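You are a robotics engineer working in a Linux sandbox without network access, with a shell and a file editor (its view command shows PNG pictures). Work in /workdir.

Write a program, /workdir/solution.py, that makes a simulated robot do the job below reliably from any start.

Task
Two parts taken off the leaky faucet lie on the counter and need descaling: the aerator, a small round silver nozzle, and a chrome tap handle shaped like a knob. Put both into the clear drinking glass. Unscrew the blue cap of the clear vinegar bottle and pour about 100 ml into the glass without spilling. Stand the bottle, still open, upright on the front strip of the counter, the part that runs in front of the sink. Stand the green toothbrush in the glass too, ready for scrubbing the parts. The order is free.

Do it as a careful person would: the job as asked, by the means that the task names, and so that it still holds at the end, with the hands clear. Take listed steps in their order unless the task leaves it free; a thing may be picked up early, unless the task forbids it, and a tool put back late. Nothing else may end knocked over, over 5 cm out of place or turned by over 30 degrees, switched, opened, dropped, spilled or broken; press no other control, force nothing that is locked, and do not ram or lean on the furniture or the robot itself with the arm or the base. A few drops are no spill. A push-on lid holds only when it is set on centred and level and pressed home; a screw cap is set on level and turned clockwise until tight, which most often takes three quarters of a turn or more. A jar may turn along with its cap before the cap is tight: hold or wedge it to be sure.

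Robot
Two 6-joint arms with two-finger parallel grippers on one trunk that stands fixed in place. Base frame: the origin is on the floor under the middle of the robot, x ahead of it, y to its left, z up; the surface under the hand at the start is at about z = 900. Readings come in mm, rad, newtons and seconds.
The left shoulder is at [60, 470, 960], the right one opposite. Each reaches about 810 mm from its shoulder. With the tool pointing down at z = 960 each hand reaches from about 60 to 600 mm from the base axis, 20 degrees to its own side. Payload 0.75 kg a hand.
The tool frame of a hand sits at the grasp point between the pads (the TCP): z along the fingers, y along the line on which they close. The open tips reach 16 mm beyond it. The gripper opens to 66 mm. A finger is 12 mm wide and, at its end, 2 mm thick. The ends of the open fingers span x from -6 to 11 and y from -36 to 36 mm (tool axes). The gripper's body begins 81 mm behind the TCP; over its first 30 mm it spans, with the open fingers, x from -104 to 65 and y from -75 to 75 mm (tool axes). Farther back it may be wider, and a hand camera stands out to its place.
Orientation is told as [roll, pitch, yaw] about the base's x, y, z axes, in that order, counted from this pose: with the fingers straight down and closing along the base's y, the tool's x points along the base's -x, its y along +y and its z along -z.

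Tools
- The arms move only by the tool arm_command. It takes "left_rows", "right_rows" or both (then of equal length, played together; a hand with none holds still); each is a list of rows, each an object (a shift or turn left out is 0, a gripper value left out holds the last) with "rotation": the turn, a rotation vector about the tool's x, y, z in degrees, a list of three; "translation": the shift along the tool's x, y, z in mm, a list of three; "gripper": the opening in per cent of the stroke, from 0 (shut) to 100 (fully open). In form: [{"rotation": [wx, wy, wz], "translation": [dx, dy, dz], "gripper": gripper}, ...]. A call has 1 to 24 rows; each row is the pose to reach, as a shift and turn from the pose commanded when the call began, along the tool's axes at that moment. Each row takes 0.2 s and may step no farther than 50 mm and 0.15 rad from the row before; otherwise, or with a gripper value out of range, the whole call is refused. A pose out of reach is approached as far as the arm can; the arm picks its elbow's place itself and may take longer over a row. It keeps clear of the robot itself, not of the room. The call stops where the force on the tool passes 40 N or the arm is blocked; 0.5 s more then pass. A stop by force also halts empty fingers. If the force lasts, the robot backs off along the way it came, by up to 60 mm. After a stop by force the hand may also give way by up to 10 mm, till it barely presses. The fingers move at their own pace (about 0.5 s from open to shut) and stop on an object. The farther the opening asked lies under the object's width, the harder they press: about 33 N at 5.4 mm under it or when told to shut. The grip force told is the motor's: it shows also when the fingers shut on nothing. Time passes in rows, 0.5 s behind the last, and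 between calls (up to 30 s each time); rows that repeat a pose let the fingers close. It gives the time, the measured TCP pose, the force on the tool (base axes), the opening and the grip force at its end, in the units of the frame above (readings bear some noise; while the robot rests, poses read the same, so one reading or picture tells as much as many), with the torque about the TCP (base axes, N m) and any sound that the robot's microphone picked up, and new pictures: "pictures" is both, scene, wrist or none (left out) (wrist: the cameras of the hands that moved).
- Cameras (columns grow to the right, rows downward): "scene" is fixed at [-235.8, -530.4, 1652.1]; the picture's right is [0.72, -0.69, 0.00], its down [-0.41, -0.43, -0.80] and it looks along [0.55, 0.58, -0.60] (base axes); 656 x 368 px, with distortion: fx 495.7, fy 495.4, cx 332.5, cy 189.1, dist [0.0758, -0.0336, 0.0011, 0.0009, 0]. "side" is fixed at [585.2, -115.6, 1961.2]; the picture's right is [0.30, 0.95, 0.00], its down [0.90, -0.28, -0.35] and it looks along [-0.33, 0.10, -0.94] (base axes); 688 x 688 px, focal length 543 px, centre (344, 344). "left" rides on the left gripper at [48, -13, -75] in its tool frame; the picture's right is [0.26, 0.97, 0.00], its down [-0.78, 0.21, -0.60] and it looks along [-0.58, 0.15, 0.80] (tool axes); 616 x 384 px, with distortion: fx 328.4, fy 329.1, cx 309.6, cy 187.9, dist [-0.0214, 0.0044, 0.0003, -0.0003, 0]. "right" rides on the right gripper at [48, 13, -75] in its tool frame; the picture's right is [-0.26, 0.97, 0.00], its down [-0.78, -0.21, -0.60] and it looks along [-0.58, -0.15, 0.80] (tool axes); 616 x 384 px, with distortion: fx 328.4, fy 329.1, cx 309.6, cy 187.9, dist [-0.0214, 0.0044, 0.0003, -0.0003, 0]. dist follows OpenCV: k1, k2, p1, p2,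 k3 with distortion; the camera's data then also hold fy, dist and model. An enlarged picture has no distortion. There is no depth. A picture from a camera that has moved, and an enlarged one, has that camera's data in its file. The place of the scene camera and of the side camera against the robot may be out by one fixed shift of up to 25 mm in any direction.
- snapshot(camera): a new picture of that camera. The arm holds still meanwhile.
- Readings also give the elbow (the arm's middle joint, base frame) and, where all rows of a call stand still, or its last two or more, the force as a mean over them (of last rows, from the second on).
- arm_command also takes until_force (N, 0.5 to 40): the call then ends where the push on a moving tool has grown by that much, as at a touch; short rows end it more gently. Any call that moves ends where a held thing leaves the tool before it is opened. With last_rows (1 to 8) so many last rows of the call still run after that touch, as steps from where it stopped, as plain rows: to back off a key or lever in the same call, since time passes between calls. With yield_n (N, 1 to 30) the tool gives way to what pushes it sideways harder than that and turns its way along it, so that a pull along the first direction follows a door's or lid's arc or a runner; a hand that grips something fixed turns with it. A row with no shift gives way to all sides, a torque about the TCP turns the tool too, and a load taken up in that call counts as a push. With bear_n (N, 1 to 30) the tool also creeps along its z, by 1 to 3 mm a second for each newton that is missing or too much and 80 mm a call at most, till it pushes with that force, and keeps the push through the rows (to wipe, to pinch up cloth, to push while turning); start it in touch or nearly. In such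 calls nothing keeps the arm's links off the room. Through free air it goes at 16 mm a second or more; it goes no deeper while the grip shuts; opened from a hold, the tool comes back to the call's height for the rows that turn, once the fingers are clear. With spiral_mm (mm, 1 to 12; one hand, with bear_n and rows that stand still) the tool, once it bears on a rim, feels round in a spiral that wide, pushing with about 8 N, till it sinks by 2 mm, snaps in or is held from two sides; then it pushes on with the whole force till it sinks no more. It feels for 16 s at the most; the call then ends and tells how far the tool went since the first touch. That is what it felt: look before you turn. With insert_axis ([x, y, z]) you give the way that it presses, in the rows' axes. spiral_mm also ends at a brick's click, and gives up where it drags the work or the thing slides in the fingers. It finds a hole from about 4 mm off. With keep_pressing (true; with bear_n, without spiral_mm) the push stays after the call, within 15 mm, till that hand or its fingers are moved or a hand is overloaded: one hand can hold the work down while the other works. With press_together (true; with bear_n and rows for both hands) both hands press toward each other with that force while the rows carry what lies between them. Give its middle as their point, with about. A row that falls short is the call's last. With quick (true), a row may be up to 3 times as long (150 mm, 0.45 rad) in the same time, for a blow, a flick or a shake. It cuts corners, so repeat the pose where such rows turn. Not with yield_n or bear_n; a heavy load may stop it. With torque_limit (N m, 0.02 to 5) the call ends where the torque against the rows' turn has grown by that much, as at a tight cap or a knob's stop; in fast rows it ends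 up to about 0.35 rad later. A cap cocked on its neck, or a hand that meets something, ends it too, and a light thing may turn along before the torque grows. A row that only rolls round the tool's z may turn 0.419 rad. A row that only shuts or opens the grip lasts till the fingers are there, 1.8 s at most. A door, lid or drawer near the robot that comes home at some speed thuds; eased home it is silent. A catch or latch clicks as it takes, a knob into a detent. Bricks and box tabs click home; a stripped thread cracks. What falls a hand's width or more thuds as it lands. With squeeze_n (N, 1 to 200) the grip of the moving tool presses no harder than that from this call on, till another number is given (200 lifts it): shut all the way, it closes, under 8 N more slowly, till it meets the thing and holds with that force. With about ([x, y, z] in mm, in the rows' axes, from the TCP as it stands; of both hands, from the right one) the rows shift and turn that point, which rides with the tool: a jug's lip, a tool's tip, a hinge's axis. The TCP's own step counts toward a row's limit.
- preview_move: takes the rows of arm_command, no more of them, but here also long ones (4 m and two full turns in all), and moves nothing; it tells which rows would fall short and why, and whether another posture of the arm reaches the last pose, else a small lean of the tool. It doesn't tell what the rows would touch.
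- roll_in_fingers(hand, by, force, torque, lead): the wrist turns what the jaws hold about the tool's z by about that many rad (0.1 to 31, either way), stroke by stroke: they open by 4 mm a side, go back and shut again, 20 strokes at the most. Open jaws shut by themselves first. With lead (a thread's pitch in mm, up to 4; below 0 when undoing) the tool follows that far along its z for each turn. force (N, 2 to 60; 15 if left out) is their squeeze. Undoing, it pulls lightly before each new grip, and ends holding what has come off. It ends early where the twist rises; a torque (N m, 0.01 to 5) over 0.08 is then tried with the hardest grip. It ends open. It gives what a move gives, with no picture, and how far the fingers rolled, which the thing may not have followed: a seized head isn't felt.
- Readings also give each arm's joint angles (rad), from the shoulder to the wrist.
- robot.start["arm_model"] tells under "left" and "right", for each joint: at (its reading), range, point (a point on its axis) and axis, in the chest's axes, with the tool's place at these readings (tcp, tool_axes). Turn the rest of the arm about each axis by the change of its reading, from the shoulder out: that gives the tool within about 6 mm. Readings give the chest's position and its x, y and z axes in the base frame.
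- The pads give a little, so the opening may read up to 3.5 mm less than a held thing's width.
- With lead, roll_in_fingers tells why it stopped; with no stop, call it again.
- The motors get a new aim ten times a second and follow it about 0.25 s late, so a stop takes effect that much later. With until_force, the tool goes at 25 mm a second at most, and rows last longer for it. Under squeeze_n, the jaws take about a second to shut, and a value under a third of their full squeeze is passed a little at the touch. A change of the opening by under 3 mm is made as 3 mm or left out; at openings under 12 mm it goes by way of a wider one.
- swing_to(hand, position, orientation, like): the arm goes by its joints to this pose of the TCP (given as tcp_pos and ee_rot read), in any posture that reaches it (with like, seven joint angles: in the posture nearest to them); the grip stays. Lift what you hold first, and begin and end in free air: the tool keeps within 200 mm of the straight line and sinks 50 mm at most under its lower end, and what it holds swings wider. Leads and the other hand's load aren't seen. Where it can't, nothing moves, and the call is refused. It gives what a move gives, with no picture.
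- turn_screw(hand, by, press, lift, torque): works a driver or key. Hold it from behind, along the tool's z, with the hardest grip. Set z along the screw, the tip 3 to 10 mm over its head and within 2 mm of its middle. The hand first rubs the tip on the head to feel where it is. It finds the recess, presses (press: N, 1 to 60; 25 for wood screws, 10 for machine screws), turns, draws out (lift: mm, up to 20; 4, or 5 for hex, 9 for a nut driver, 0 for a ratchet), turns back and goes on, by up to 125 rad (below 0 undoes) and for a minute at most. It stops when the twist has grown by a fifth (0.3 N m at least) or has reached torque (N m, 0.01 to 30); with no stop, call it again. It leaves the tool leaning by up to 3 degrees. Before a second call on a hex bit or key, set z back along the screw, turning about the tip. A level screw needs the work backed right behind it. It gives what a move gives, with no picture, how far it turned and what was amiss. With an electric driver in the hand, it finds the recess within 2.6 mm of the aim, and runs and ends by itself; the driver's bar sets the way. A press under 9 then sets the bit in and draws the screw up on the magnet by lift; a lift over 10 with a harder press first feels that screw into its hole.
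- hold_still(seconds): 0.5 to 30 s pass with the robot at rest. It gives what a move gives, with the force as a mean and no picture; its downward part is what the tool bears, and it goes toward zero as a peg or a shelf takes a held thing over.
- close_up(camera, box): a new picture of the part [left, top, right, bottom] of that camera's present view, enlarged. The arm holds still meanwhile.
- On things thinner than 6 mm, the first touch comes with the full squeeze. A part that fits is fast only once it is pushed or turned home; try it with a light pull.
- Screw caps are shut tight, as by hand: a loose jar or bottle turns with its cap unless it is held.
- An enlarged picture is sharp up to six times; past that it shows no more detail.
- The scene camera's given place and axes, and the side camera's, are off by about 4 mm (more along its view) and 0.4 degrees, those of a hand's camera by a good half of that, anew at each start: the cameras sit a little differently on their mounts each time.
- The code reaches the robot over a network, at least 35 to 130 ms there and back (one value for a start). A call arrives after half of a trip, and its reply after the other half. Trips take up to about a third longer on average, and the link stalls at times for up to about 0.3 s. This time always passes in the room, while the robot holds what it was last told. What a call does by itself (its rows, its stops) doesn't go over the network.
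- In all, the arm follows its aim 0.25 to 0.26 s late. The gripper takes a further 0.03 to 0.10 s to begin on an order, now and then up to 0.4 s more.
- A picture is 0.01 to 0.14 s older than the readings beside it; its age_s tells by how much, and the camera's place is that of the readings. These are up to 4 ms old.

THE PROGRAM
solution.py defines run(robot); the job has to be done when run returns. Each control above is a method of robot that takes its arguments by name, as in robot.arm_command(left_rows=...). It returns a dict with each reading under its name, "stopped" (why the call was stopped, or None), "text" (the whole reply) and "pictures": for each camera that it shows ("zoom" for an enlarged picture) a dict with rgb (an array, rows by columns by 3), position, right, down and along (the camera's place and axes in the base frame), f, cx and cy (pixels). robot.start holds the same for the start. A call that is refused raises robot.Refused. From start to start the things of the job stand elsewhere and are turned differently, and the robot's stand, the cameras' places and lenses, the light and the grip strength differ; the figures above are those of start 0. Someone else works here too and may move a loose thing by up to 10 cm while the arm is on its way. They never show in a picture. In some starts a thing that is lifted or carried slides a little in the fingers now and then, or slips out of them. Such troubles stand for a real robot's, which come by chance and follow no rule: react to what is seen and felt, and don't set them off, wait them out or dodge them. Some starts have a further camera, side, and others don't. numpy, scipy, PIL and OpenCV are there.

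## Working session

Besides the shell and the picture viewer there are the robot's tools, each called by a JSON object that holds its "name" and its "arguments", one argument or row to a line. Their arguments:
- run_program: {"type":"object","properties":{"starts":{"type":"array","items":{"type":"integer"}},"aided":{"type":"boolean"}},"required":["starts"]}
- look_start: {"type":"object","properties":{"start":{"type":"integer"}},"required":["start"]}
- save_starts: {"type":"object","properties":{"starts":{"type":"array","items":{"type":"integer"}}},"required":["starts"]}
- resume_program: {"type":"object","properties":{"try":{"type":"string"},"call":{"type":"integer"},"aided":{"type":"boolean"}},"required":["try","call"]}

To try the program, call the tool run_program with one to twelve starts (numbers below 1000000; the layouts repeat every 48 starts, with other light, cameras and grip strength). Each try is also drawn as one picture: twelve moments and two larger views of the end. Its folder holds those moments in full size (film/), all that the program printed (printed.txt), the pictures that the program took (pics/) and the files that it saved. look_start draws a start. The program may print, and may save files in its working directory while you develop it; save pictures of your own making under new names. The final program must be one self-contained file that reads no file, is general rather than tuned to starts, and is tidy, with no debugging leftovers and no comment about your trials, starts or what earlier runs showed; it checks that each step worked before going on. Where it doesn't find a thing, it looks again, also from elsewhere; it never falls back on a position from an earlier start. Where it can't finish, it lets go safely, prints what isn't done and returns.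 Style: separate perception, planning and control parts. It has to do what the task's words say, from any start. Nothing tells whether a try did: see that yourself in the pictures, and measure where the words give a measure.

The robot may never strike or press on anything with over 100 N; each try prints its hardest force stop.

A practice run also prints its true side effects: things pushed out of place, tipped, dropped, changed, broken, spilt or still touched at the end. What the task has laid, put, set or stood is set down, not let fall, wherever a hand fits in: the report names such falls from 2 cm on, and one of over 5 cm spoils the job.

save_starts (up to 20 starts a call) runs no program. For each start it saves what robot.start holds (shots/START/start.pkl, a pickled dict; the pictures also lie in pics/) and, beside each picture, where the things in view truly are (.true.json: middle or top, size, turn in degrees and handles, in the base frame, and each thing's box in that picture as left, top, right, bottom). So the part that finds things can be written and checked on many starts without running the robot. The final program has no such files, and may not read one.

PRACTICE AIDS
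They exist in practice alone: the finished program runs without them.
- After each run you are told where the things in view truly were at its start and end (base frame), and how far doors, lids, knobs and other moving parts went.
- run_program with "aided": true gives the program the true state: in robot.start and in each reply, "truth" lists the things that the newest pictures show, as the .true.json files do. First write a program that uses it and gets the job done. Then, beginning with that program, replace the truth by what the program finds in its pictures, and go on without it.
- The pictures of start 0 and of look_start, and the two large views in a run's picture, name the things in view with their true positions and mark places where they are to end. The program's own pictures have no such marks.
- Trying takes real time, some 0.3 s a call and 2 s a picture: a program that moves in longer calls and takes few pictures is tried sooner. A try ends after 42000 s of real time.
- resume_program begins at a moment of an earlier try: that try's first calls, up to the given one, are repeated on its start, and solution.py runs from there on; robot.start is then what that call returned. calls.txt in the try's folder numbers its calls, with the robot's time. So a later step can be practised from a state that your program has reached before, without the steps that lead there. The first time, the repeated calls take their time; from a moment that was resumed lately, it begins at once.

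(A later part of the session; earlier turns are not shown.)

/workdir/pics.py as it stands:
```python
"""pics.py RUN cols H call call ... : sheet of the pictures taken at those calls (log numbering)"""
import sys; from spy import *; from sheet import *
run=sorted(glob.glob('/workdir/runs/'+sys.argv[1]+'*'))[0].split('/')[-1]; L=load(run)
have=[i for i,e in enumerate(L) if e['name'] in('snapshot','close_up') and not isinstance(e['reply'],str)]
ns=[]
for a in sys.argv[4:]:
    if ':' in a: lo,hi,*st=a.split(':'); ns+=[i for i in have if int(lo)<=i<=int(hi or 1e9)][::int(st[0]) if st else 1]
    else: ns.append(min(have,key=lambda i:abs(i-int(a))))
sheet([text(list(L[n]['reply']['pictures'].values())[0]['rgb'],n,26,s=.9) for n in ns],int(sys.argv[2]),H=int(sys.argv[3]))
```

{"name": "run_program", "arguments": {
  "starts": [66,67,71,6,8,10,12,13,62,15]
}}

```text
start 66: the program ran to its end; ended at 848 s after 567 calls; force stops 0; side effects: soak cup tipped; spilled 269 ml or g; soak cup was pushed out of place; something was spilt; picture: runs/032_start66/film.png
truly, at the start (base frame, mm): aerator middle [628.0, -374.0, 905.0], turned -122.0 degrees; glass middle [644.0, -103.0, 955.0], turned -109.0 degrees; cold tap handle middle [501.0, -132.0, 924.0], turned -15.0 degrees; vinegar bottle middle [540.0, 54.0, 1009.0], turned -141.0 degrees; counter front strip top [535.0, -150.0, 900.0], turned -90.0 degrees; toothbrush middle [490.0, 301.0, 908.0], turned 63.0 degrees
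truly, at the end (base frame, mm): aerator middle [558.0, -718.0, 905.0], turned 172.0 degrees; glass middle [643.0, -132.0, 934.0], turned 180.0 degrees; cold tap handle middle [606.0, -26.0, 924.0], turned 47.0 degrees; vinegar bottle middle [520.0, -295.0, 1009.0], turned 179.0 degrees; counter front strip top [535.0, -150.0, 900.0], turned -90.0 degrees; toothbrush middle [490.0, 301.0, 908.0], turned 63.0 degrees
truly, parts that move: top left unit drawer slides from 0 (shut) to 495 (open) mm: 0 at the start, 0 to 0 on the way, 0 at the end; second left unit drawer slides from 0 (shut) to 495 (open) mm: 0 at the start, 0 to 0 on the way, 0 at the end; spout outlet turns from 0 (shut) to 0 (open) degrees: 0 at the start, 0 to 0 on the way, 0 at the end; swing spout turns from -60 (shut) to 60 (open) degrees: 17 at the start, 17 to 17 on the way, 17 at the end; right unit drawer slides from 0 (shut) to 495 (open) mm: 0 at the start, 0 to 0 on the way, 0 at the end
The glass holds about 0 ml. | there is no room to take the aerator. | there is no room to take the aerator. | there is no room to take the aerator. | 14 | Not done: putting the aerator into the glass; putting the tap handle into the glass; standing the toothbrush in the glass.

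start 67: the program ran to its end; ended at 604 s after 488 calls; force stops 0; side effects: vinegar tipped; spilled 162 ml or g; vinegar was dropped, not set down; something was spilt; picture: runs/032_start67/film.png
truly, at the start (base frame, mm): aerator middle [550.0, -110.0, 905.0], turned -14.0 degrees; glass middle [520.0, -190.0, 955.0], turned 174.0 degrees; cold tap handle middle [536.0, -289.0, 924.0], turned -103.0 degrees; vinegar bottle middle [525.0, 180.0, 1009.0], turned 85.0 degrees; counter front strip top [535.0, 50.0, 900.0], turned -90.0 degrees; toothbrush middle [580.0, 322.0, 908.0], turned 65.0 degrees; vinegar bottle cap middle [525.0, 180.0, 1113.0], turned 85.0 degrees
truly, at the end (base frame, mm): aerator middle [506.0, -198.0, 921.0], turned 46.0 degrees; glass middle [519.0, -190.0, 955.0], turned 176.0 degrees; cold tap handle middle [523.0, -187.0, 947.0], turned -126.0 degrees; vinegar bottle middle [439.0, -169.0, 33.0], turned 177.0 degrees; counter front strip top [535.0, 50.0, 900.0], turned -90.0 degrees; toothbrush middle [499.0, -197.0, 1021.0], turned 112.0 degrees
truly, parts that move: top left unit drawer slides from 0 (shut) to 495 (open) mm: 0 at the start, 0 to 0 on the way, 0 at the end; second left unit drawer slides from 0 (shut) to 495 (open) mm: 0 at the start, 0 to 0 on the way, 0 at the end; right sink cupboard door turns from 0 (shut) to 100 (open) degrees: -0 at the start, -0 to -0 on the way, -0 at the end; left sink cupboard door turns from 0 (shut) to 100 (open) degrees: -0 at the start, -0 to -0 on the way, -0 at the end
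a pose is out of the right arm's reach. | there is no room to set the bottle down. | there is no room to set the bottle down. | there is no room to set the bottle down. | 9 | Not done: pouring the vinegar.

start 71: the program ran to its end; ended at 467 s after 390 calls; force stops 0; side effects: none; picture: runs/032_start71/film.png
truly, at the start (base frame, mm): aerator middle [323.0, -53.0, 905.0], turned -21.0 degrees; glass middle [451.0, -105.0, 955.0], turned 124.0 degrees; cold tap handle middle [378.0, -195.0, 924.0], turned -111.0 degrees; vinegar bottle middle [377.0, 209.0, 1009.0], turned 83.0 degrees; counter front strip top [385.0, 50.0, 900.0], turned -90.0 degrees; toothbrush middle [426.0, 496.0, 908.0], turned -125.0 degrees; vinegar bottle cap middle [377.0, 209.0, 1113.0], turned 83.0 degrees
truly, at the end (base frame, mm): aerator middle [456.0, -94.0, 921.0], turned -35.0 degrees; glass middle [451.0, -105.0, 955.0], turned 124.0 degrees; cold tap handle middle [449.0, -104.0, 943.0], turned -130.0 degrees; vinegar bottle middle [462.0, 232.0, 1009.0], turned 96.0 degrees; counter front strip top [385.0, 50.0, 900.0], turned -90.0 degrees; toothbrush middle [440.0, -127.0, 1008.0], turned -169.0 degrees
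truly, parts that move: spout outlet turns from 0 (shut) to 0 (open) degrees: 0 at the start, 0 to 0 on the way, 0 at the end
The glass holds about 102 ml. | 2 | The job is done.

start 6: the program ran to its end; ended at 523 s after 417 calls; force stops 0; side effects: none; picture: runs/032_start6/film.png
truly, at the start (base frame, mm): aerator middle [340.0, -168.0, 905.0], turned -65.0 degrees; glass middle [393.0, 11.0, 955.0], turned -144.0 degrees; cold tap handle middle [374.0, -107.0, 924.0], turned 82.0 degrees; vinegar bottle middle [424.0, 112.0, 1009.0], turned 90.0 degrees; counter front strip top [385.0, -50.0, 900.0], turned -90.0 degrees; toothbrush middle [386.0, 357.0, 908.0], turned -157.0 degrees; scrubbing brush middle [560.0, 514.0, 942.0], turned -87.0 degrees; vinegar bottle cap middle [424.0, 112.0, 1113.0], turned 90.0 degrees
truly, at the end (base frame, mm): aerator middle [406.0, 27.0, 928.0], turned -39.0 degrees; glass middle [393.0, 11.0, 955.0], turned -144.0 degrees; cold tap handle middle [391.0, 13.0, 947.0], turned 107.0 degrees; vinegar bottle middle [457.0, 191.0, 1009.0], turned 100.0 degrees; counter front strip top [385.0, -50.0, 900.0], turned -90.0 degrees; toothbrush middle [417.0, 8.0, 1009.0], turned 47.0 degrees
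truly, parts that move: right sink cupboard door turns from 0 (shut) to 100 (open) degrees: 0 at the start, 0 to 0 on the way, 0 at the end; spout outlet turns from 0 (shut) to 0 (open) degrees: 0 at the start, 0 to 0 on the way, 0 at the end; top left unit drawer slides from 0 (shut) to 495 (open) mm: 0 at the start, 0 to 0 on the way, 0 at the end; left sink cupboard door turns from 0 (shut) to 100 (open) degrees: 0 at the start, 0 to 0 on the way, 0 at the end
The glass holds about 102 ml. | 2 | The job is done.

start 8: the program ran to its end; ended at 673 s after 536 calls; force stops 0; side effects: none; picture: runs/032_start8/film.png
truly, at the start (base frame, mm): aerator middle [310.0, -10.0, 905.0], turned 180.0 degrees; glass middle [468.0, -98.0, 955.0], turned 147.0 degrees; cold tap handle middle [309.0, -173.0, 924.0], turned -139.0 degrees; vinegar bottle middle [428.0, 212.0, 1009.0], turned -62.0 degrees; counter front strip top [385.0, 100.0, 900.0], turned -90.0 degrees; toothbrush middle [337.0, 382.0, 908.0], turned -39.0 degrees; vinegar bottle cap middle [428.0, 212.0, 1113.0], turned -62.0 degrees; scrubbing brush middle [506.0, 553.0, 942.0], turned -87.0 degrees
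truly, at the end (base frame, mm): aerator middle [475.0, -96.0, 921.0], turned 171.0 degrees; glass middle [469.0, -99.0, 955.0], turned 146.0 degrees; cold tap handle middle [472.0, -98.0, 940.0], turned -149.0 degrees; vinegar bottle middle [460.0, 218.0, 1009.0], turned -55.0 degrees; counter front strip top [385.0, 100.0, 900.0], turned -90.0 degrees; toothbrush middle [479.0, -117.0, 1011.0], turned -122.0 degrees
truly, parts that move: right unit drawer slides from 0 (shut) to 495 (open) mm: 0 at the start, 0 to 0 on the way, 0 at the end; swing spout turns from -60 (shut) to 60 (open) degrees: 17 at the start, 17 to 17 on the way, 17 at the end; spout outlet turns from 0 (shut) to 0 (open) degrees: 0 at the start, 0 to 0 on the way, 0 at the end; right sink cupboard door turns from 0 (shut) to 100 (open) degrees: 0 at the start, 0 to 0 on the way, 0 at the end; left sink cupboard door turns from 0 (shut) to 100 (open) degrees: 0 at the start, 0 to 0 on the way, 0 at the end
The glass holds about 104 ml. | the right arm stopped: stopped in row 6 (right hand): the held thing l | 3 | The job is done.

start 10: the program ran to its end; ended at 471 s after 392 calls; force stops 0; side effects: none; picture: runs/032_start10/film.png
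truly, at the start (base frame, mm): aerator middle [457.0, -182.0, 905.0], turned 105.0 degrees; glass middle [457.0, -38.0, 955.0], turned -72.0 degrees; cold tap handle middle [541.0, -274.0, 924.0], turned -21.0 degrees; vinegar bottle middle [567.0, 117.0, 1009.0], turned -122.0 degrees; counter front strip top [485.0, -100.0, 900.0], turned -90.0 degrees; toothbrush middle [423.0, 258.0, 908.0], turned -148.0 degrees; scrubbing brush middle [660.0, 460.0, 942.0], turned -87.0 degrees; vinegar bottle cap middle [567.0, 117.0, 1113.0], turned -122.0 degrees
truly, at the end (base frame, mm): aerator middle [470.0, -31.0, 921.0], turned 118.0 degrees; glass middle [457.0, -39.0, 955.0], turned -72.0 degrees; cold tap handle middle [453.0, -39.0, 946.0], turned 49.0 degrees; vinegar bottle middle [552.0, 141.0, 1009.0], turned -120.0 degrees; counter front strip top [485.0, -100.0, 900.0], turned -90.0 degrees; toothbrush middle [473.0, -57.0, 1011.0], turned -54.0 degrees
truly, parts that move: right unit drawer slides from 0 (shut) to 495 (open) mm: 0 at the start, 0 to 0 on the way, 0 at the end; right sink cupboard door turns from 0 (shut) to 100 (open) degrees: 0 at the start, 0 to 0 on the way, 0 at the end; spout outlet turns from 0 (shut) to 0 (open) degrees: 0 at the start, 0 to 0 on the way, 0 at the end; top left unit drawer slides from 0 (shut) to 495 (open) mm: 0 at the start, 0 to 0 on the way, 0 at the end; left sink cupboard door turns from 0 (shut) to 100 (open) degrees: 0 at the start, 0 to 0 on the way, 0 at the end
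The glass holds about 98 ml. | 2 | The job is done.

start 12: the program ran to its end; ended at 671 s after 547 calls; force stops 0; side effects: none; picture: runs/032_start12/film.png
truly, at the start (base frame, mm): aerator middle [403.0, -275.0, 905.0], turned 9.0 degrees; glass middle [496.0, -33.0, 955.0], turned 157.0 degrees; cold tap handle middle [276.0, -157.0, 924.0], turned 27.0 degrees; vinegar bottle middle [371.0, 19.0, 1009.0], turned 163.0 degrees; counter front strip top [385.0, 50.0, 900.0], turned -90.0 degrees; toothbrush middle [315.0, 190.0, 908.0], turned -146.0 degrees; scrubbing brush middle [560.0, 454.0, 942.0], turned -87.0 degrees
truly, at the end (base frame, mm): aerator middle [508.0, -24.0, 921.0], turned 27.0 degrees; glass middle [497.0, -35.0, 955.0], turned 157.0 degrees; cold tap handle middle [488.0, -29.0, 946.0], turned 99.0 degrees; vinegar bottle middle [322.0, 21.0, 1009.0], turned 176.0 degrees; counter front strip top [385.0, 50.0, 900.0], turned -90.0 degrees; toothbrush middle [479.0, -51.0, 1004.0], turned -176.0 degrees
truly, parts that move: right sink cupboard door turns from 0 (shut) to 100 (open) degrees: 0 at the start, 0 to 0 on the way, 0 at the end; left sink cupboard door turns from 0 (shut) to 100 (open) degrees: 0 at the start, 0 to 0 on the way, 0 at the end; spout outlet turns from 0 (shut) to 0 (open) degrees: 0 at the start, 0 to 0 on the way, 0 at the end; swing spout turns from -60 (shut) to 60 (open) degrees: 17 at the start, 17 to 17 on the way, 17 at the end
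The glass holds about 102 ml. | the left arm stopped: stopped (left hand): the held thing left the too | 3 | The job is done.

start 13: the program ran to its end; ended at 667 s after 556 calls; force stops 0; side effects: none; picture: runs/032_start13/film.png
truly, at the start (base frame, mm): aerator middle [541.0, -292.0, 905.0], turned -136.0 degrees; glass middle [553.0, -15.0, 955.0], turned 170.0 degrees; cold tap handle middle [508.0, -223.0, 924.0], turned 54.0 degrees; vinegar bottle middle [514.0, 110.0, 1009.0], turned -121.0 degrees; counter front strip top [485.0, -100.0, 900.0], turned -90.0 degrees; toothbrush middle [536.0, 295.0, 908.0], turned 93.0 degrees; scrubbing brush middle [660.0, 455.0, 942.0], turned -87.0 degrees; vinegar bottle cap middle [514.0, 110.0, 1113.0], turned -121.0 degrees
truly, at the end (base frame, mm): aerator middle [566.0, -6.0, 921.0], turned -159.0 degrees; glass middle [553.0, -15.0, 955.0], turned 170.0 degrees; cold tap handle middle [549.0, -15.0, 946.0], turned 79.0 degrees; vinegar bottle middle [549.0, 139.0, 1009.0], turned -116.0 degrees; counter front strip top [485.0, -100.0, 900.0], turned -90.0 degrees; toothbrush middle [541.0, 293.0, 908.0], turned 81.0 degrees
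truly, parts that move: spout outlet turns from 0 (shut) to 0 (open) degrees: 0 at the start, 0 to 0 on the way, 0 at the end; right sink cupboard door turns from 0 (shut) to 100 (open) degrees: 0 at the start, 0 to 0 on the way, 0 at the end; top left unit drawer slides from 0 (shut) to 495 (open) mm: 0 at the start, 0 to 0 on the way, 0 at the end; second left unit drawer slides from 0 (shut) to 495 (open) mm: 0 at the start, 0 to 0 on the way, 0 at the end
The glass holds about 101 ml. | the left hand has no hold on the toothbrush. | the left hand has no hold on the toothbrush. | the left hand has no hold on the toothbrush. | 6 | Not done: standing the toothbrush in the glass.

start 62: the program ran to its end; ended at 685 s after 559 calls; force stops 0; side effects: none; picture: runs/032_start62/film.png
truly, at the start (base frame, mm): aerator middle [470.0, -407.0, 905.0], turned 69.0 degrees; glass middle [538.0, -138.0, 955.0], turned 63.0 degrees; cold tap handle middle [338.0, -350.0, 924.0], turned 128.0 degrees; vinegar bottle middle [478.0, -38.0, 1009.0], turned 4.0 degrees; counter front strip top [435.0, -50.0, 900.0], turned -90.0 degrees; toothbrush middle [441.0, 169.0, 908.0], turned 163.0 degrees; scrubbing brush middle [610.0, 347.0, 942.0], turned -87.0 degrees
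truly, at the end (base frame, mm): aerator middle [551.0, -143.0, 921.0], turned 97.0 degrees; glass middle [538.0, -138.0, 955.0], turned 63.0 degrees; cold tap handle middle [538.0, -143.0, 945.0], turned -126.0 degrees; vinegar bottle middle [354.0, -107.0, 1009.0], turned 30.0 degrees; counter front strip top [435.0, -50.0, 900.0], turned -90.0 degrees; toothbrush middle [522.0, -120.0, 1011.0], turned 172.0 degrees
truly, parts that move: spout outlet turns from 0 (shut) to 0 (open) degrees: 0 at the start, 0 to 0 on the way, 0 at the end; top left unit drawer slides from 0 (shut) to 495 (open) mm: 0 at the start, 0 to 0 on the way, 0 at the end; swing spout turns from -60 (shut) to 60 (open) degrees: 17 at the start, 17 to 17 on the way, 17 at the end; right unit drawer slides from 0 (shut) to 495 (open) mm: 0 at the start, 0 to 0 on the way, 0 at the end; right sink cupboard door turns from 0 (shut) to 100 (open) degrees: 0 at the start, 0 to 0 on the way, 0 at the end; left sink cupboard door turns from 0 (shut) to 100 (open) degrees: 0 at the start, 0 to 0 on the way, 0 at the end
The glass holds about 110 ml. | the right hand has no hold on the toothbrush. | 3 | The job is done.

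start 15: the program ran to its end; ended at 502 s after 423 calls; force stops 0; side effects: none; picture: runs/032_start15/film.png
truly, at the start (base frame, mm): aerator middle [498.0, -272.0, 905.0], turned 156.0 degrees; glass middle [530.0, -90.0, 955.0], turned 32.0 degrees; cold tap handle middle [427.0, -97.0, 924.0], turned -138.0 degrees; vinegar bottle middle [490.0, 129.0, 1009.0], turned -179.0 degrees; counter front strip top [435.0, -50.0, 900.0], turned -90.0 degrees; toothbrush middle [365.0, 254.0, 908.0], turned -148.0 degrees; scrubbing brush middle [610.0, 433.0, 942.0], turned -87.0 degrees; vinegar bottle cap middle [490.0, 129.0, 1113.0], turned -179.0 degrees
truly, at the end (base frame, mm): aerator middle [533.0, -81.0, 921.0], turned 101.0 degrees; glass middle [530.0, -90.0, 955.0], turned 32.0 degrees; cold tap handle middle [529.0, -82.0, 940.0], turned -162.0 degrees; vinegar bottle middle [355.0, -18.0, 1009.0], turned 162.0 degrees; counter front strip top [435.0, -50.0, 900.0], turned -90.0 degrees; toothbrush middle [529.0, -87.0, 1007.0], turned 104.0 degrees
truly, parts that move: top left unit drawer slides from 0 (shut) to 495 (open) mm: 0 at the start, 0 to 0 on the way, 0 at the end; spout outlet turns from 0 (shut) to 0 (open) degrees: 0 at the start, 0 to 0 on the way, 0 at the end; swing spout turns from -60 (shut) to 60 (open) degrees: 17 at the start, 17 to 17 on the way, 17 at the end; right sink cupboard door turns from 0 (shut) to 100 (open) degrees: 0 at the start, 0 to 0 on the way, 0 at the end; left sink cupboard door turns from 0 (shut) to 100 (open) degrees: 0 at the start, 0 to 0 on the way, 0 at the end
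The glass holds about 108 ml. | 2 | The job is done.
```

```bash
cd /workdir; ./lg 032_start66 survey "leave bottle" | cut -c1-200; python pics.py 032_start66 4 240 $(sed -n '/#[0-9]* pour/,/leave bottle/p' runs/032_start66/log.txt | grep "refine glass\|fit_blue\|look .*tilt" | grep -o "#[0-9]*" | tr -d '#' | sed -n '1p;2p;3p;4p;5p;8p;12p;18p')
```

```text
#0 survey
 #58 find bottle -> True P[540, 54, 900]
 #58 find glass -> True P[644, -102, 900]
 #58 find toothbrush -> True P[474, 271, 900] yaw 63
 #58 find aerator -> True P[627, -374, 900]
 #58 find knob -> True P[498, -131, 900] yaw -20
#58 uncap
 #58 take bottle
   #65 fit_blue -> ([-0.88, -1.85, 1.42] 0.711)
  #65 refine bottle -> True P[539, 52, 900]
   #69 fit_blue -> ([-0.08, -0.18, 1.9] 0.733)
  #69 refine bottle -> True P[539, 52, 900]
 #77 put L P[474, -11, 1020]
   #100 fit_blue -> ([-0.03, -1.7, 1.19] 0.7)
  #100 refine bottle -> True P[464, -1, 900]
 #100 take bottle
   #109 fit_blue -> ([3.44, 3.46, 2.32] 0.711)
  #109 refine bottle -> True P[468, 2, 900]
   #114 fit_blue -> ([-0.26, -0.64, 2.13] 0.711)
  #114 refine bottle -> True P[468, 2, 900]
 #133 fit_blue -> ([3.64, -15.57, -14.78] 0.511)
 #136 fit_blue -> ([0.1, 1.14, 4.35] 0.444)
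 #147 comes_off R L -> True
#148 leave cap
 #148 put L P[504, 422, 918]
#166 pour
   #178 refine glass -> True P[641, -100, 900] ring 0.772
  #178 watch R 105 -> True
 #180 fit_blue -> ([10.53, 6.92, 3.11] 0.689)
 #184 refine glass -> True P[648, -112, 900] ring 0.335
    62.0:8/6
  #186 bout 100
    87.4:57/14 88.2:1/9 89.0:62/8 89.8:83/6 90.7:55/8 91.6:93/8 92.7:96/12 93.8:86/9 95.3:93/9 96.9:93/12 98.5:93/17 89.5:93/6
  #255 bout 100
    96.1:88/9 97.7:102/10 99.3:93/10 90.3:138/5
  #266 bout 100
    96.9:86/8 98.5:98/11 89.5:67/16
  #275 bout 100
    96.1:67/15 97.7:98/15 99.3:96/24 90.3:60/11
  PRINT The glass holds about 0 ml.
#290 leave bottle
```

View /workdir/v/a.png

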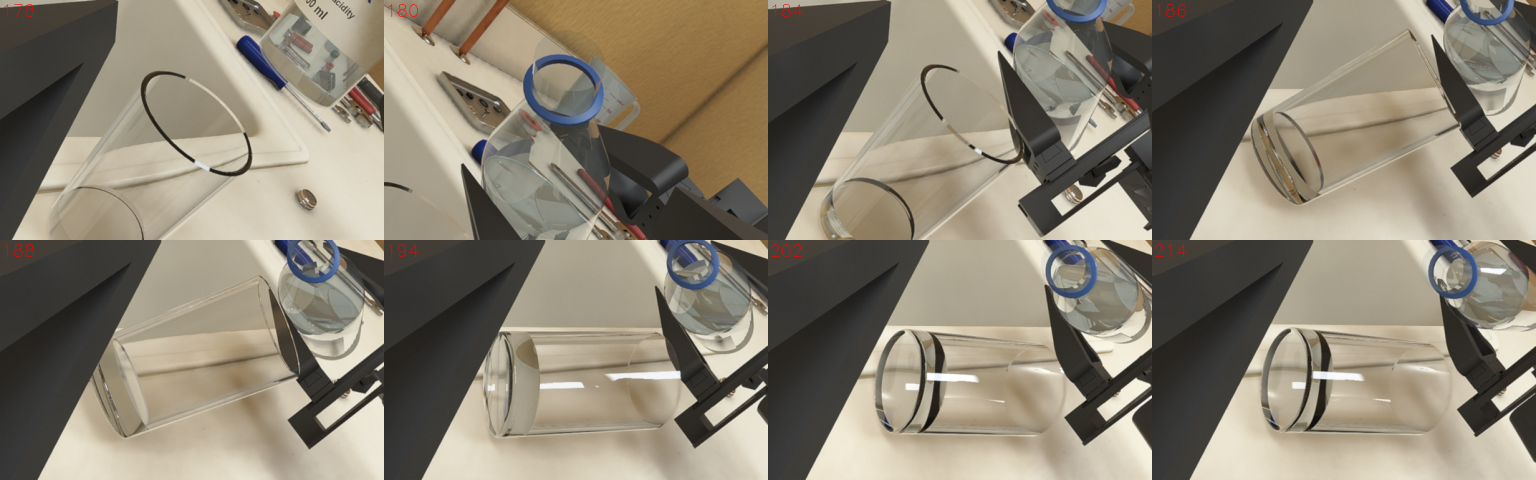

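```bash
cd /workdir && ls && wc -l src/* && cat src/a_head.py src/b_view.py
```

```text
__pycache__
cal.py
cal022.pkl
dev.py
dev2.py
dev3.py
devrun.py
ed.py
exp1.py
exp2.py
fit0.py
forces.py
grid.py
ja.py
kin.py
layouts.pkl
leads.py
lg
lm.pkl
lm.py
marks.pkl
mont.py
o0.txt
o1.txt
opt_survey.py
pics
pics.py
plot.py
pv.py
reach.py
runs
sheet.py
shots
solution.py
spy.py
src
src_old1
src_old2
st.py
start0
stub.py
summ.py
summ2.py
sv.py
t1.py
t_cal.py
t_cal2.py
t_cal3.py
t_cal4.py
t_cal5.py
t_chain.py
t_d.py
t_g.py
t_gauge.py
t_l.py
t_learn.py
t_parts.py
t_plan.py
t_sink.py
tags.py
tracer.py
truecal.pkl
v
x1.py
x2.py
  235 src/a_head.py
  132 src/b_view.py
  455 src/c_find.py
  436 src/d_plan.py
  196 src/e_arm.py
  498 src/f_job.py
 1952 total
"""Descaling job: vinegar, two faucet parts and a toothbrush go into a drinking glass.

The program has four parts. Perception finds the things in the hand cameras' pictures and
calibrates the arms on them. Planning picks hands, grasps and paths that keep clear of what
stands on the counter. Control moves the soft arms. The job strings these together and checks
each step. Lengths are in mm, angles in rad, poses are 4 x 4 matrices in the base frame.
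"""
import copy
import itertools
import warnings
from collections import namedtuple
from contextlib import suppress
from functools import cached_property, lru_cache, partial

import cv2
import numpy as np
from scipy import ndimage
from scipy.optimize import least_squares
from scipy.spatial import cKDTree
from scipy.spatial.distance import cdist
from scipy.spatial.transform import Rotation

deg = np.radians

COUNTER = 900.0
OPEN = 66.0
PAD = np.array([3.0, 0.0, 12.0])    # the point between the fingertips, in the tool's frame

# Solids of revolution are given as (height, radius) rows.
GLASS = np.array([(0, 31.0), (110, 36.0)])
GLASS_WALL = 2.7
GLASS_FLOOR = COUNTER + 15.5
RIM = COUNTER + 110
BOTTLE = np.array([(0, 32.5), (135, 32.5), (145, 31), (157, 25.7), (167, 21.5), (177, 17.5), (187, 14.3),
                   (199, 14.3), (200, 16), (221, 16)])
CAP = np.array([(0, 16.0), (15, 16.0), (16, 15.0)])
AERATOR = np.array([(0, 12.5), (10, 12.5)])
KNOB = np.array([(0, 19.0), (40, 16.0), (48, 15.0)])
FIN = 29.0              # the knob's pointer, from its axis
BRUSH = (-58.0, 132.0)  # the toothbrush's tail and head, from the middle of its green grip
TAIL = np.array([(BRUSH[0], 0, 4.0)])
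CAP_MIDDLE = 213.0      # heights on the bottle
COLLAR = 201.0
NECK = 190.0
MOUTH = 218.0
CAP_TOP = 221.0
NECK_RADIUS = 12.5
DOSE = 100.0            # ml


class Setback(Exception):
    """A step cannot go on as planned."""


class NoPath(Setback):
    """An arm cannot get to where it was to go; it has not moved."""


class Lost(Setback):
    """A thing has been looked for everywhere, in vain."""


# ======================================================================================
# Geometry and kinematics
# ======================================================================================

UP = np.array([0.0, 0.0, 1.0])


def norm(v):
    return np.linalg.norm(v, axis=-1)


def unit(v):
    return np.asarray(v, float) / norm(v)[..., None]


def wrap(angle):
    return (angle + np.pi) % (2 * np.pi) - np.pi


def heading(angle):
    """Level unit vector(s) at that azimuth."""
    return np.stack([np.cos(angle), np.sin(angle), np.zeros_like(angle)], -1)


def azimuth(v):
    return np.arctan2(v[..., 1], v[..., 0])


def spin(axis, angle):
    """Pose(s) turned about the x, y or z axis (0, 1, 2)."""
    angle = np.asarray(angle, float)
    pose = np.zeros(angle.shape + (4, 4)) + np.eye(4)
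    i, j = (axis + 1) % 3, (axis + 2) % 3
    pose[..., i, i] = pose[..., j, j] = np.cos(angle)
    pose[..., j, i] = np.sin(angle)
    pose[..., i, j] = -np.sin(angle)
    return pose


def shift(v):
    v = np.asarray(v, float)
    pose = np.zeros(v.shape[:-1] + (4, 4)) + np.eye(4)
    pose[..., :3, 3] = v
    return pose


def turn(rotvec):
    pose = np.eye(4)
    pose[:3, :3] = Rotation.from_rotvec(rotvec).as_matrix()
    return pose


def rotvec(pose):
    return Rotation.from_matrix(pose[..., :3, :3]).as_rotvec()


def place(pose):
    return pose[..., :3, 3]


def carry(pose, points):
    """The points (n x 3) of a body at the given pose(s)."""
    return points @ np.swapaxes(pose[..., :3, :3], -1, -2) + pose[..., None, :3, 3]


def attitude(toward, lean, roll=0.0):
    """A tool that leans from straight down toward an azimuth and is then rolled about its z."""
    return spin(2, toward) @ spin(1, np.pi - np.asarray(lean)) @ spin(2, roll)


def between(start, end, step, angle_step=0.08):
    """Poses on the straight line from start (left out) to end."""
    move, rotation = place(end) - place(start), rotvec(inv(start) @ end)
    count = int(max(norm(move) / step, norm(rotation) / angle_step)) + 1
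    return np.array([shift(move * t) @ start @ turn(rotation * t) for t in np.arange(1, count + 1) / count])


def grid(*values):
    """All combinations of the values, as one flat array each."""
    return [a.ravel() for a in np.meshgrid(*values, indexing="ij")]


def lathe(profile, count=16):
    """Points on a solid of revolution that stands on the origin."""
    height, angle = grid(np.union1d(profile[:, 0], np.arange(*profile[[0, -1], 0], 12)), np.arange(count) * 2 * np.pi / count)
    return heading(angle) * np.interp(height, *profile.T)[:, None] + UP * height[:, None]


def inv(pose):
    back = shift(-(place(pose)[..., None, :] @ pose[..., :3, :3])[..., 0, :])
    back[..., :3, :3] = np.swapaxes(pose[..., :3, :3], -1, -2)
    return back


def standing(point, toward=0.0):
    """The pose(s) of a thing that stands on the counter under the point."""
    return shift(point * [1, 1, 0] + UP * COUNTER) @ spin(2, toward)


# A thing's origin is on the counter, under its axis; its x points along the pointer or to the brush's head.
SHAPES = {
    "bottle": lathe(BOTTLE),
    "glass": lathe(GLASS, 20),
    "cap": lathe(CAP, 8),
    "aerator": lathe(AERATOR, 8),
    "knob": np.vstack([lathe(KNOB, 12), [(22, 0, 40), (FIN, 0, 42), (FIN, 0, 47)]]),
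    "toothbrush": np.stack(grid(np.linspace(*BRUSH, 20), [-6.0, 6.0], [1.0, 14.0]), -1),
}
JOINTS = [0, 1, 3, 4, 5, 6]     # the third entry of the robot's joint lists does not move


class Chain:
    """Closed-form kinematics of one arm.

    `error` holds what the six joint readings fall short by, then the turn and the shift by which
    the arm's foot sits off its given place.
    """

    def __init__(self, model, chest):
        points, at = np.array(model["point"])[JOINTS] + chest, np.array(model["at"])[JOINTS]
        self.limits = np.array(model["range"])[JOINTS]
        self.shoulder = points[1]
        upper = points[2] - points[1]
        self.upper = norm(upper)
        self.fore = norm(points[4] - points[2])
        self.hand = norm(model["tcp"] + chest - points[4])
        axes = np.array(model["axis"])[JOINTS]
        self.signs = np.ones(6)
        self.signs[[0, 3, 5]] = np.sign([axes[0] @ UP, axes[3] @ (points[4] - points[2]), axes[5] @ model["tool_axes"][2]])
        self.crank = np.arctan2(upper @ heading(self.signs[0] * at[0]), upper[2]) - at[1]
        self.error = np.zeros(12)

    def foot(self, error):
        return shift(self.shoulder + error[9:12]) @ turn(error[6:9])

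    def frames(self, q, error=None):
        """Poses of shoulder, elbow, wrist and tool at the joint readings q."""
        error = self.error if error is None else error
        a = np.moveaxis((q + error[:6]) * self.signs, -1, 0)
        shoulder = self.foot(error) @ spin(2, a[0]) @ spin(1, a[1] + self.crank)
        elbow = shoulder @ shift(UP * self.upper) @ spin(1, a[2] - self.crank)
        wrist = elbow @ shift(UP * self.fore) @ spin(2, a[3])
        return shoulder, elbow, wrist, wrist @ spin(1, a[4]) @ spin(2, a[5]) @ shift(UP * self.hand)

    def tool(self, q, error=None):
        return self.frames(q, error)[3]

    def as_read(self, q):
        return self.tool(q, np.zeros(12))

    def solve(self, pose):
        """Joint readings for the pose(s), elbow up and forearm unflipped; NaN where out of reach."""
        pose = inv(self.foot(self.error)) @ pose
        wrist = place(pose) - self.hand * pose[..., :3, 2]
        span, toward = norm(wrist), azimuth(wrist)
        with np.errstate(invalid="ignore"):
            bend = np.arccos((span ** 2 - self.upper ** 2 - self.fore ** 2) / (2 * self.upper * self.fore))
        upper = np.arccos(wrist[..., 2] / span) - np.arctan2(self.fore * np.sin(bend), self.upper + self.fore * np.cos(bend))
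        rest = spin(1, -upper - bend) @ spin(2, -toward) @ pose
        along, across = rest[..., 0, 2], rest[..., 1, 2]
        twist = np.arctan2(along * across, along ** 2 + 1e-4)
        pitch = np.arctan2(along * np.cos(twist) + across * np.sin(twist), rest[..., 2, 2])
        rest = spin(1, -pitch) @ spin(2, -twist) @ rest
        roll = np.arctan2(rest[..., 1, 0], rest[..., 0, 0])
        angles = np.stack([toward, upper - self.crank, bend + self.crank, twist, pitch, roll], -1)
        q = wrap(angles * self.signs - self.error[:6])
        inside = ((q > self.limits[:, 0] + 0.06) & (q < self.limits[:, 1] - 0.06)).all(-1)
        return np.where((inside & (span < self.upper + self.fore - 11))[..., None], q, np.nan)

    def toward(self, point):
        """Azimuth of the arm's plane through the point(s)."""
        foot = self.foot(self.error)
        return azimuth(heading(azimuth((point - place(foot)) @ foot[:3, :3])) @ foot[:3, :3].T)


# ======================================================================================
# Perception
# ======================================================================================

def disc(radius):
    return cv2.getStructuringElement(cv2.MORPH_ELLIPSE, (2 * int(radius) + 1,) * 2)


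def blur(image, sigma):
    return cv2.GaussianBlur(image, (0, 0), sigma)


class Camera:
    """A hand camera; `skew` is the turn and shift by which it sits off its given mount."""

    def __init__(self, chain, picture, q):
        self.chain = chain
        self.skew = np.zeros(6)
        self.white = np.full(3, 180.0)      # the counter's colour as this camera sees it
        self.lens = Lens(self, picture, q)

    def pose(self, q, mount=None, errors=None):
        errors = np.r_[self.chain.error, self.skew] if errors is None else errors
        mount = self.lens.mount if mount is None else mount
        return self.chain.tool(q, errors[:12]) @ shift(errors[15:]) @ turn(errors[12:15]) @ mount


class Lens:
    """How a picture maps points in the camera's axes to pixels, and where it sits on the tool."""

    def __init__(self, camera, picture, q):
        given = shift(picture["position"])
        given[:3, :3] = np.c_[picture["right"], picture["down"], picture["along"]]
        self.mount = inv(camera.chain.as_read(q)) @ given
        self.focal = np.array([picture["f"], picture.get("fy", picture["f"])])
        self.centre = np.array([picture["cx"], picture["cy"]])
        self.dist = np.array(picture.get("dist", np.zeros(5)), float)
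        self.size = np.array(picture["rgb"].shape[1::-1])

    def pixels(self, points):
        depth = np.maximum(points[..., 2], 0.3 * norm(points))
        x, y = points[..., 0] / depth, points[..., 1] / depth
        k1, k2, p1, p2, k3 = self.dist
        r = x * x + y * y
        bulge = 1 + r * (k1 + r * (k2 + r * k3))
        bent = [x * bulge + 2 * p1 * x * y + p2 * (r + 2 * x * x), y * bulge + p1 * (r + 2 * y * y) + 2 * p2 * x * y]
        return np.stack(bent, -1) * self.focal + self.centre

    def rays(self, pixels):
        flat = ((pixels - self.centre) / self.focal).reshape(-1, 1, 2)
        flat = cv2.undistortPoints(flat, np.eye(3), self.dist).reshape(np.shape(pixels))
        return np.concatenate([flat, np.ones_like(flat[..., :1])], -1)


class View:
    """A picture with the pose that the present calibration gives it."""

    def __init__(self, camera, picture, q):
        self.camera, self.q, self.rgb = camera, q, picture["rgb"]
        self.lens = Lens(camera, picture, q)

    def pose(self, errors=None):
        return self.camera.pose(self.q, self.lens.mount, errors)

    @property
    def eye(self):
        return place(self.pose())

    def project(self, points, errors=None):
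        pose = self.pose(errors)
        return self.lens.pixels((points - place(pose)) @ pose[:3, :3])

    def rays(self, pixels):
        return self.lens.rays(pixels) @ self.pose()[:3, :3].T

    def on_level(self, pixels, z):
        rays = self.rays(pixels)
        return self.eye + rays * ((z - self.eye[2]) / rays[..., 2:])

    def scale(self, point):
        """Pixels per mm at that point."""
        pose = self.pose()
        return self.lens.focal[0] / max((point - place(pose)) @ pose[:3, 2], 30)

    def sample(self, image, points):
        """The image's values at an array (rows x columns x 3) of points; 0 outside the picture."""
        return cv2.remap(image, self.project(points).astype(np.float32), None, cv2.INTER_LINEAR)

    @cached_property
    def tone(self):
        """The colours relative to the counter's."""
        return (self.rgb / self.camera.white).astype(np.float32)

    @cached_property
    def grey(self):
        return self.tone.mean(2)

    def tint(self, channel):
        """How far one colour channel stands out over the other two."""
        tone = blur(self.tone, 0.6)
        return (tone[..., channel] - np.delete(tone, channel, 2).max(2)) / (tone[..., channel] + 0.1)

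    @cached_property
    def clear(self):
        """1 where the picture shows the counter or things on it, 0 on the robot, the floor and the walls."""
        dark = (self.grey < 0.5) & (self.tint(2) < 0.25) & (self.tint(1) < 0.15)
        dark = np.pad(cv2.morphologyEx(dark.astype(np.uint8), cv2.MORPH_OPEN, disc(3)), 1, constant_values=1)
        labels = cv2.connectedComponents(dark)[1]
        return 1 - cv2.dilate((labels == labels[0, 0]).astype(np.uint8), disc(2))[1:-1, 1:-1].astype(np.float32)

    @cached_property
    def odd(self):
        """How far each pixel's colour is off that of the plain counter around it, as a share."""
        small = cv2.resize(self.tone, None, fx=0.25, fy=0.25, interpolation=cv2.INTER_AREA)
        clear = cv2.resize(self.clear, small.shape[1::-1], interpolation=cv2.INTER_AREA) > 0.99
        ray = self.rays(self.lens.size / 2)
        sigma = 7 * self.lens.focal[0] * max(-ray[2], 0.4) / (self.eye[2] - COUNTER)
        plain = np.ones_like(small)
        for limit in (0.35, 0.15, 0.08):
            weight = (clear & (abs(small / plain - 1).max(2) < limit)).astype(np.float32)[..., None]
            plain = (blur(small * weight, sigma) + 0.01 * plain) / (blur(weight, sigma)[..., None] + 0.01)
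        return abs(blur(self.tone, 0.6) / cv2.resize(plain, self.grey.shape[::-1]) - 1).max(2)

    def past(self, outlines):
        """`clear`, less what lies behind the bodies with these outline points."""
        clear = self.clear.copy()
        for points in outlines:
            if ((points - self.eye) @ self.pose()[:3, 2]).min() > 20:
                cv2.fillConvexPoly(clear, cv2.convexHull(self.project(points).astype(np.int32)), 0)
        return clear
```

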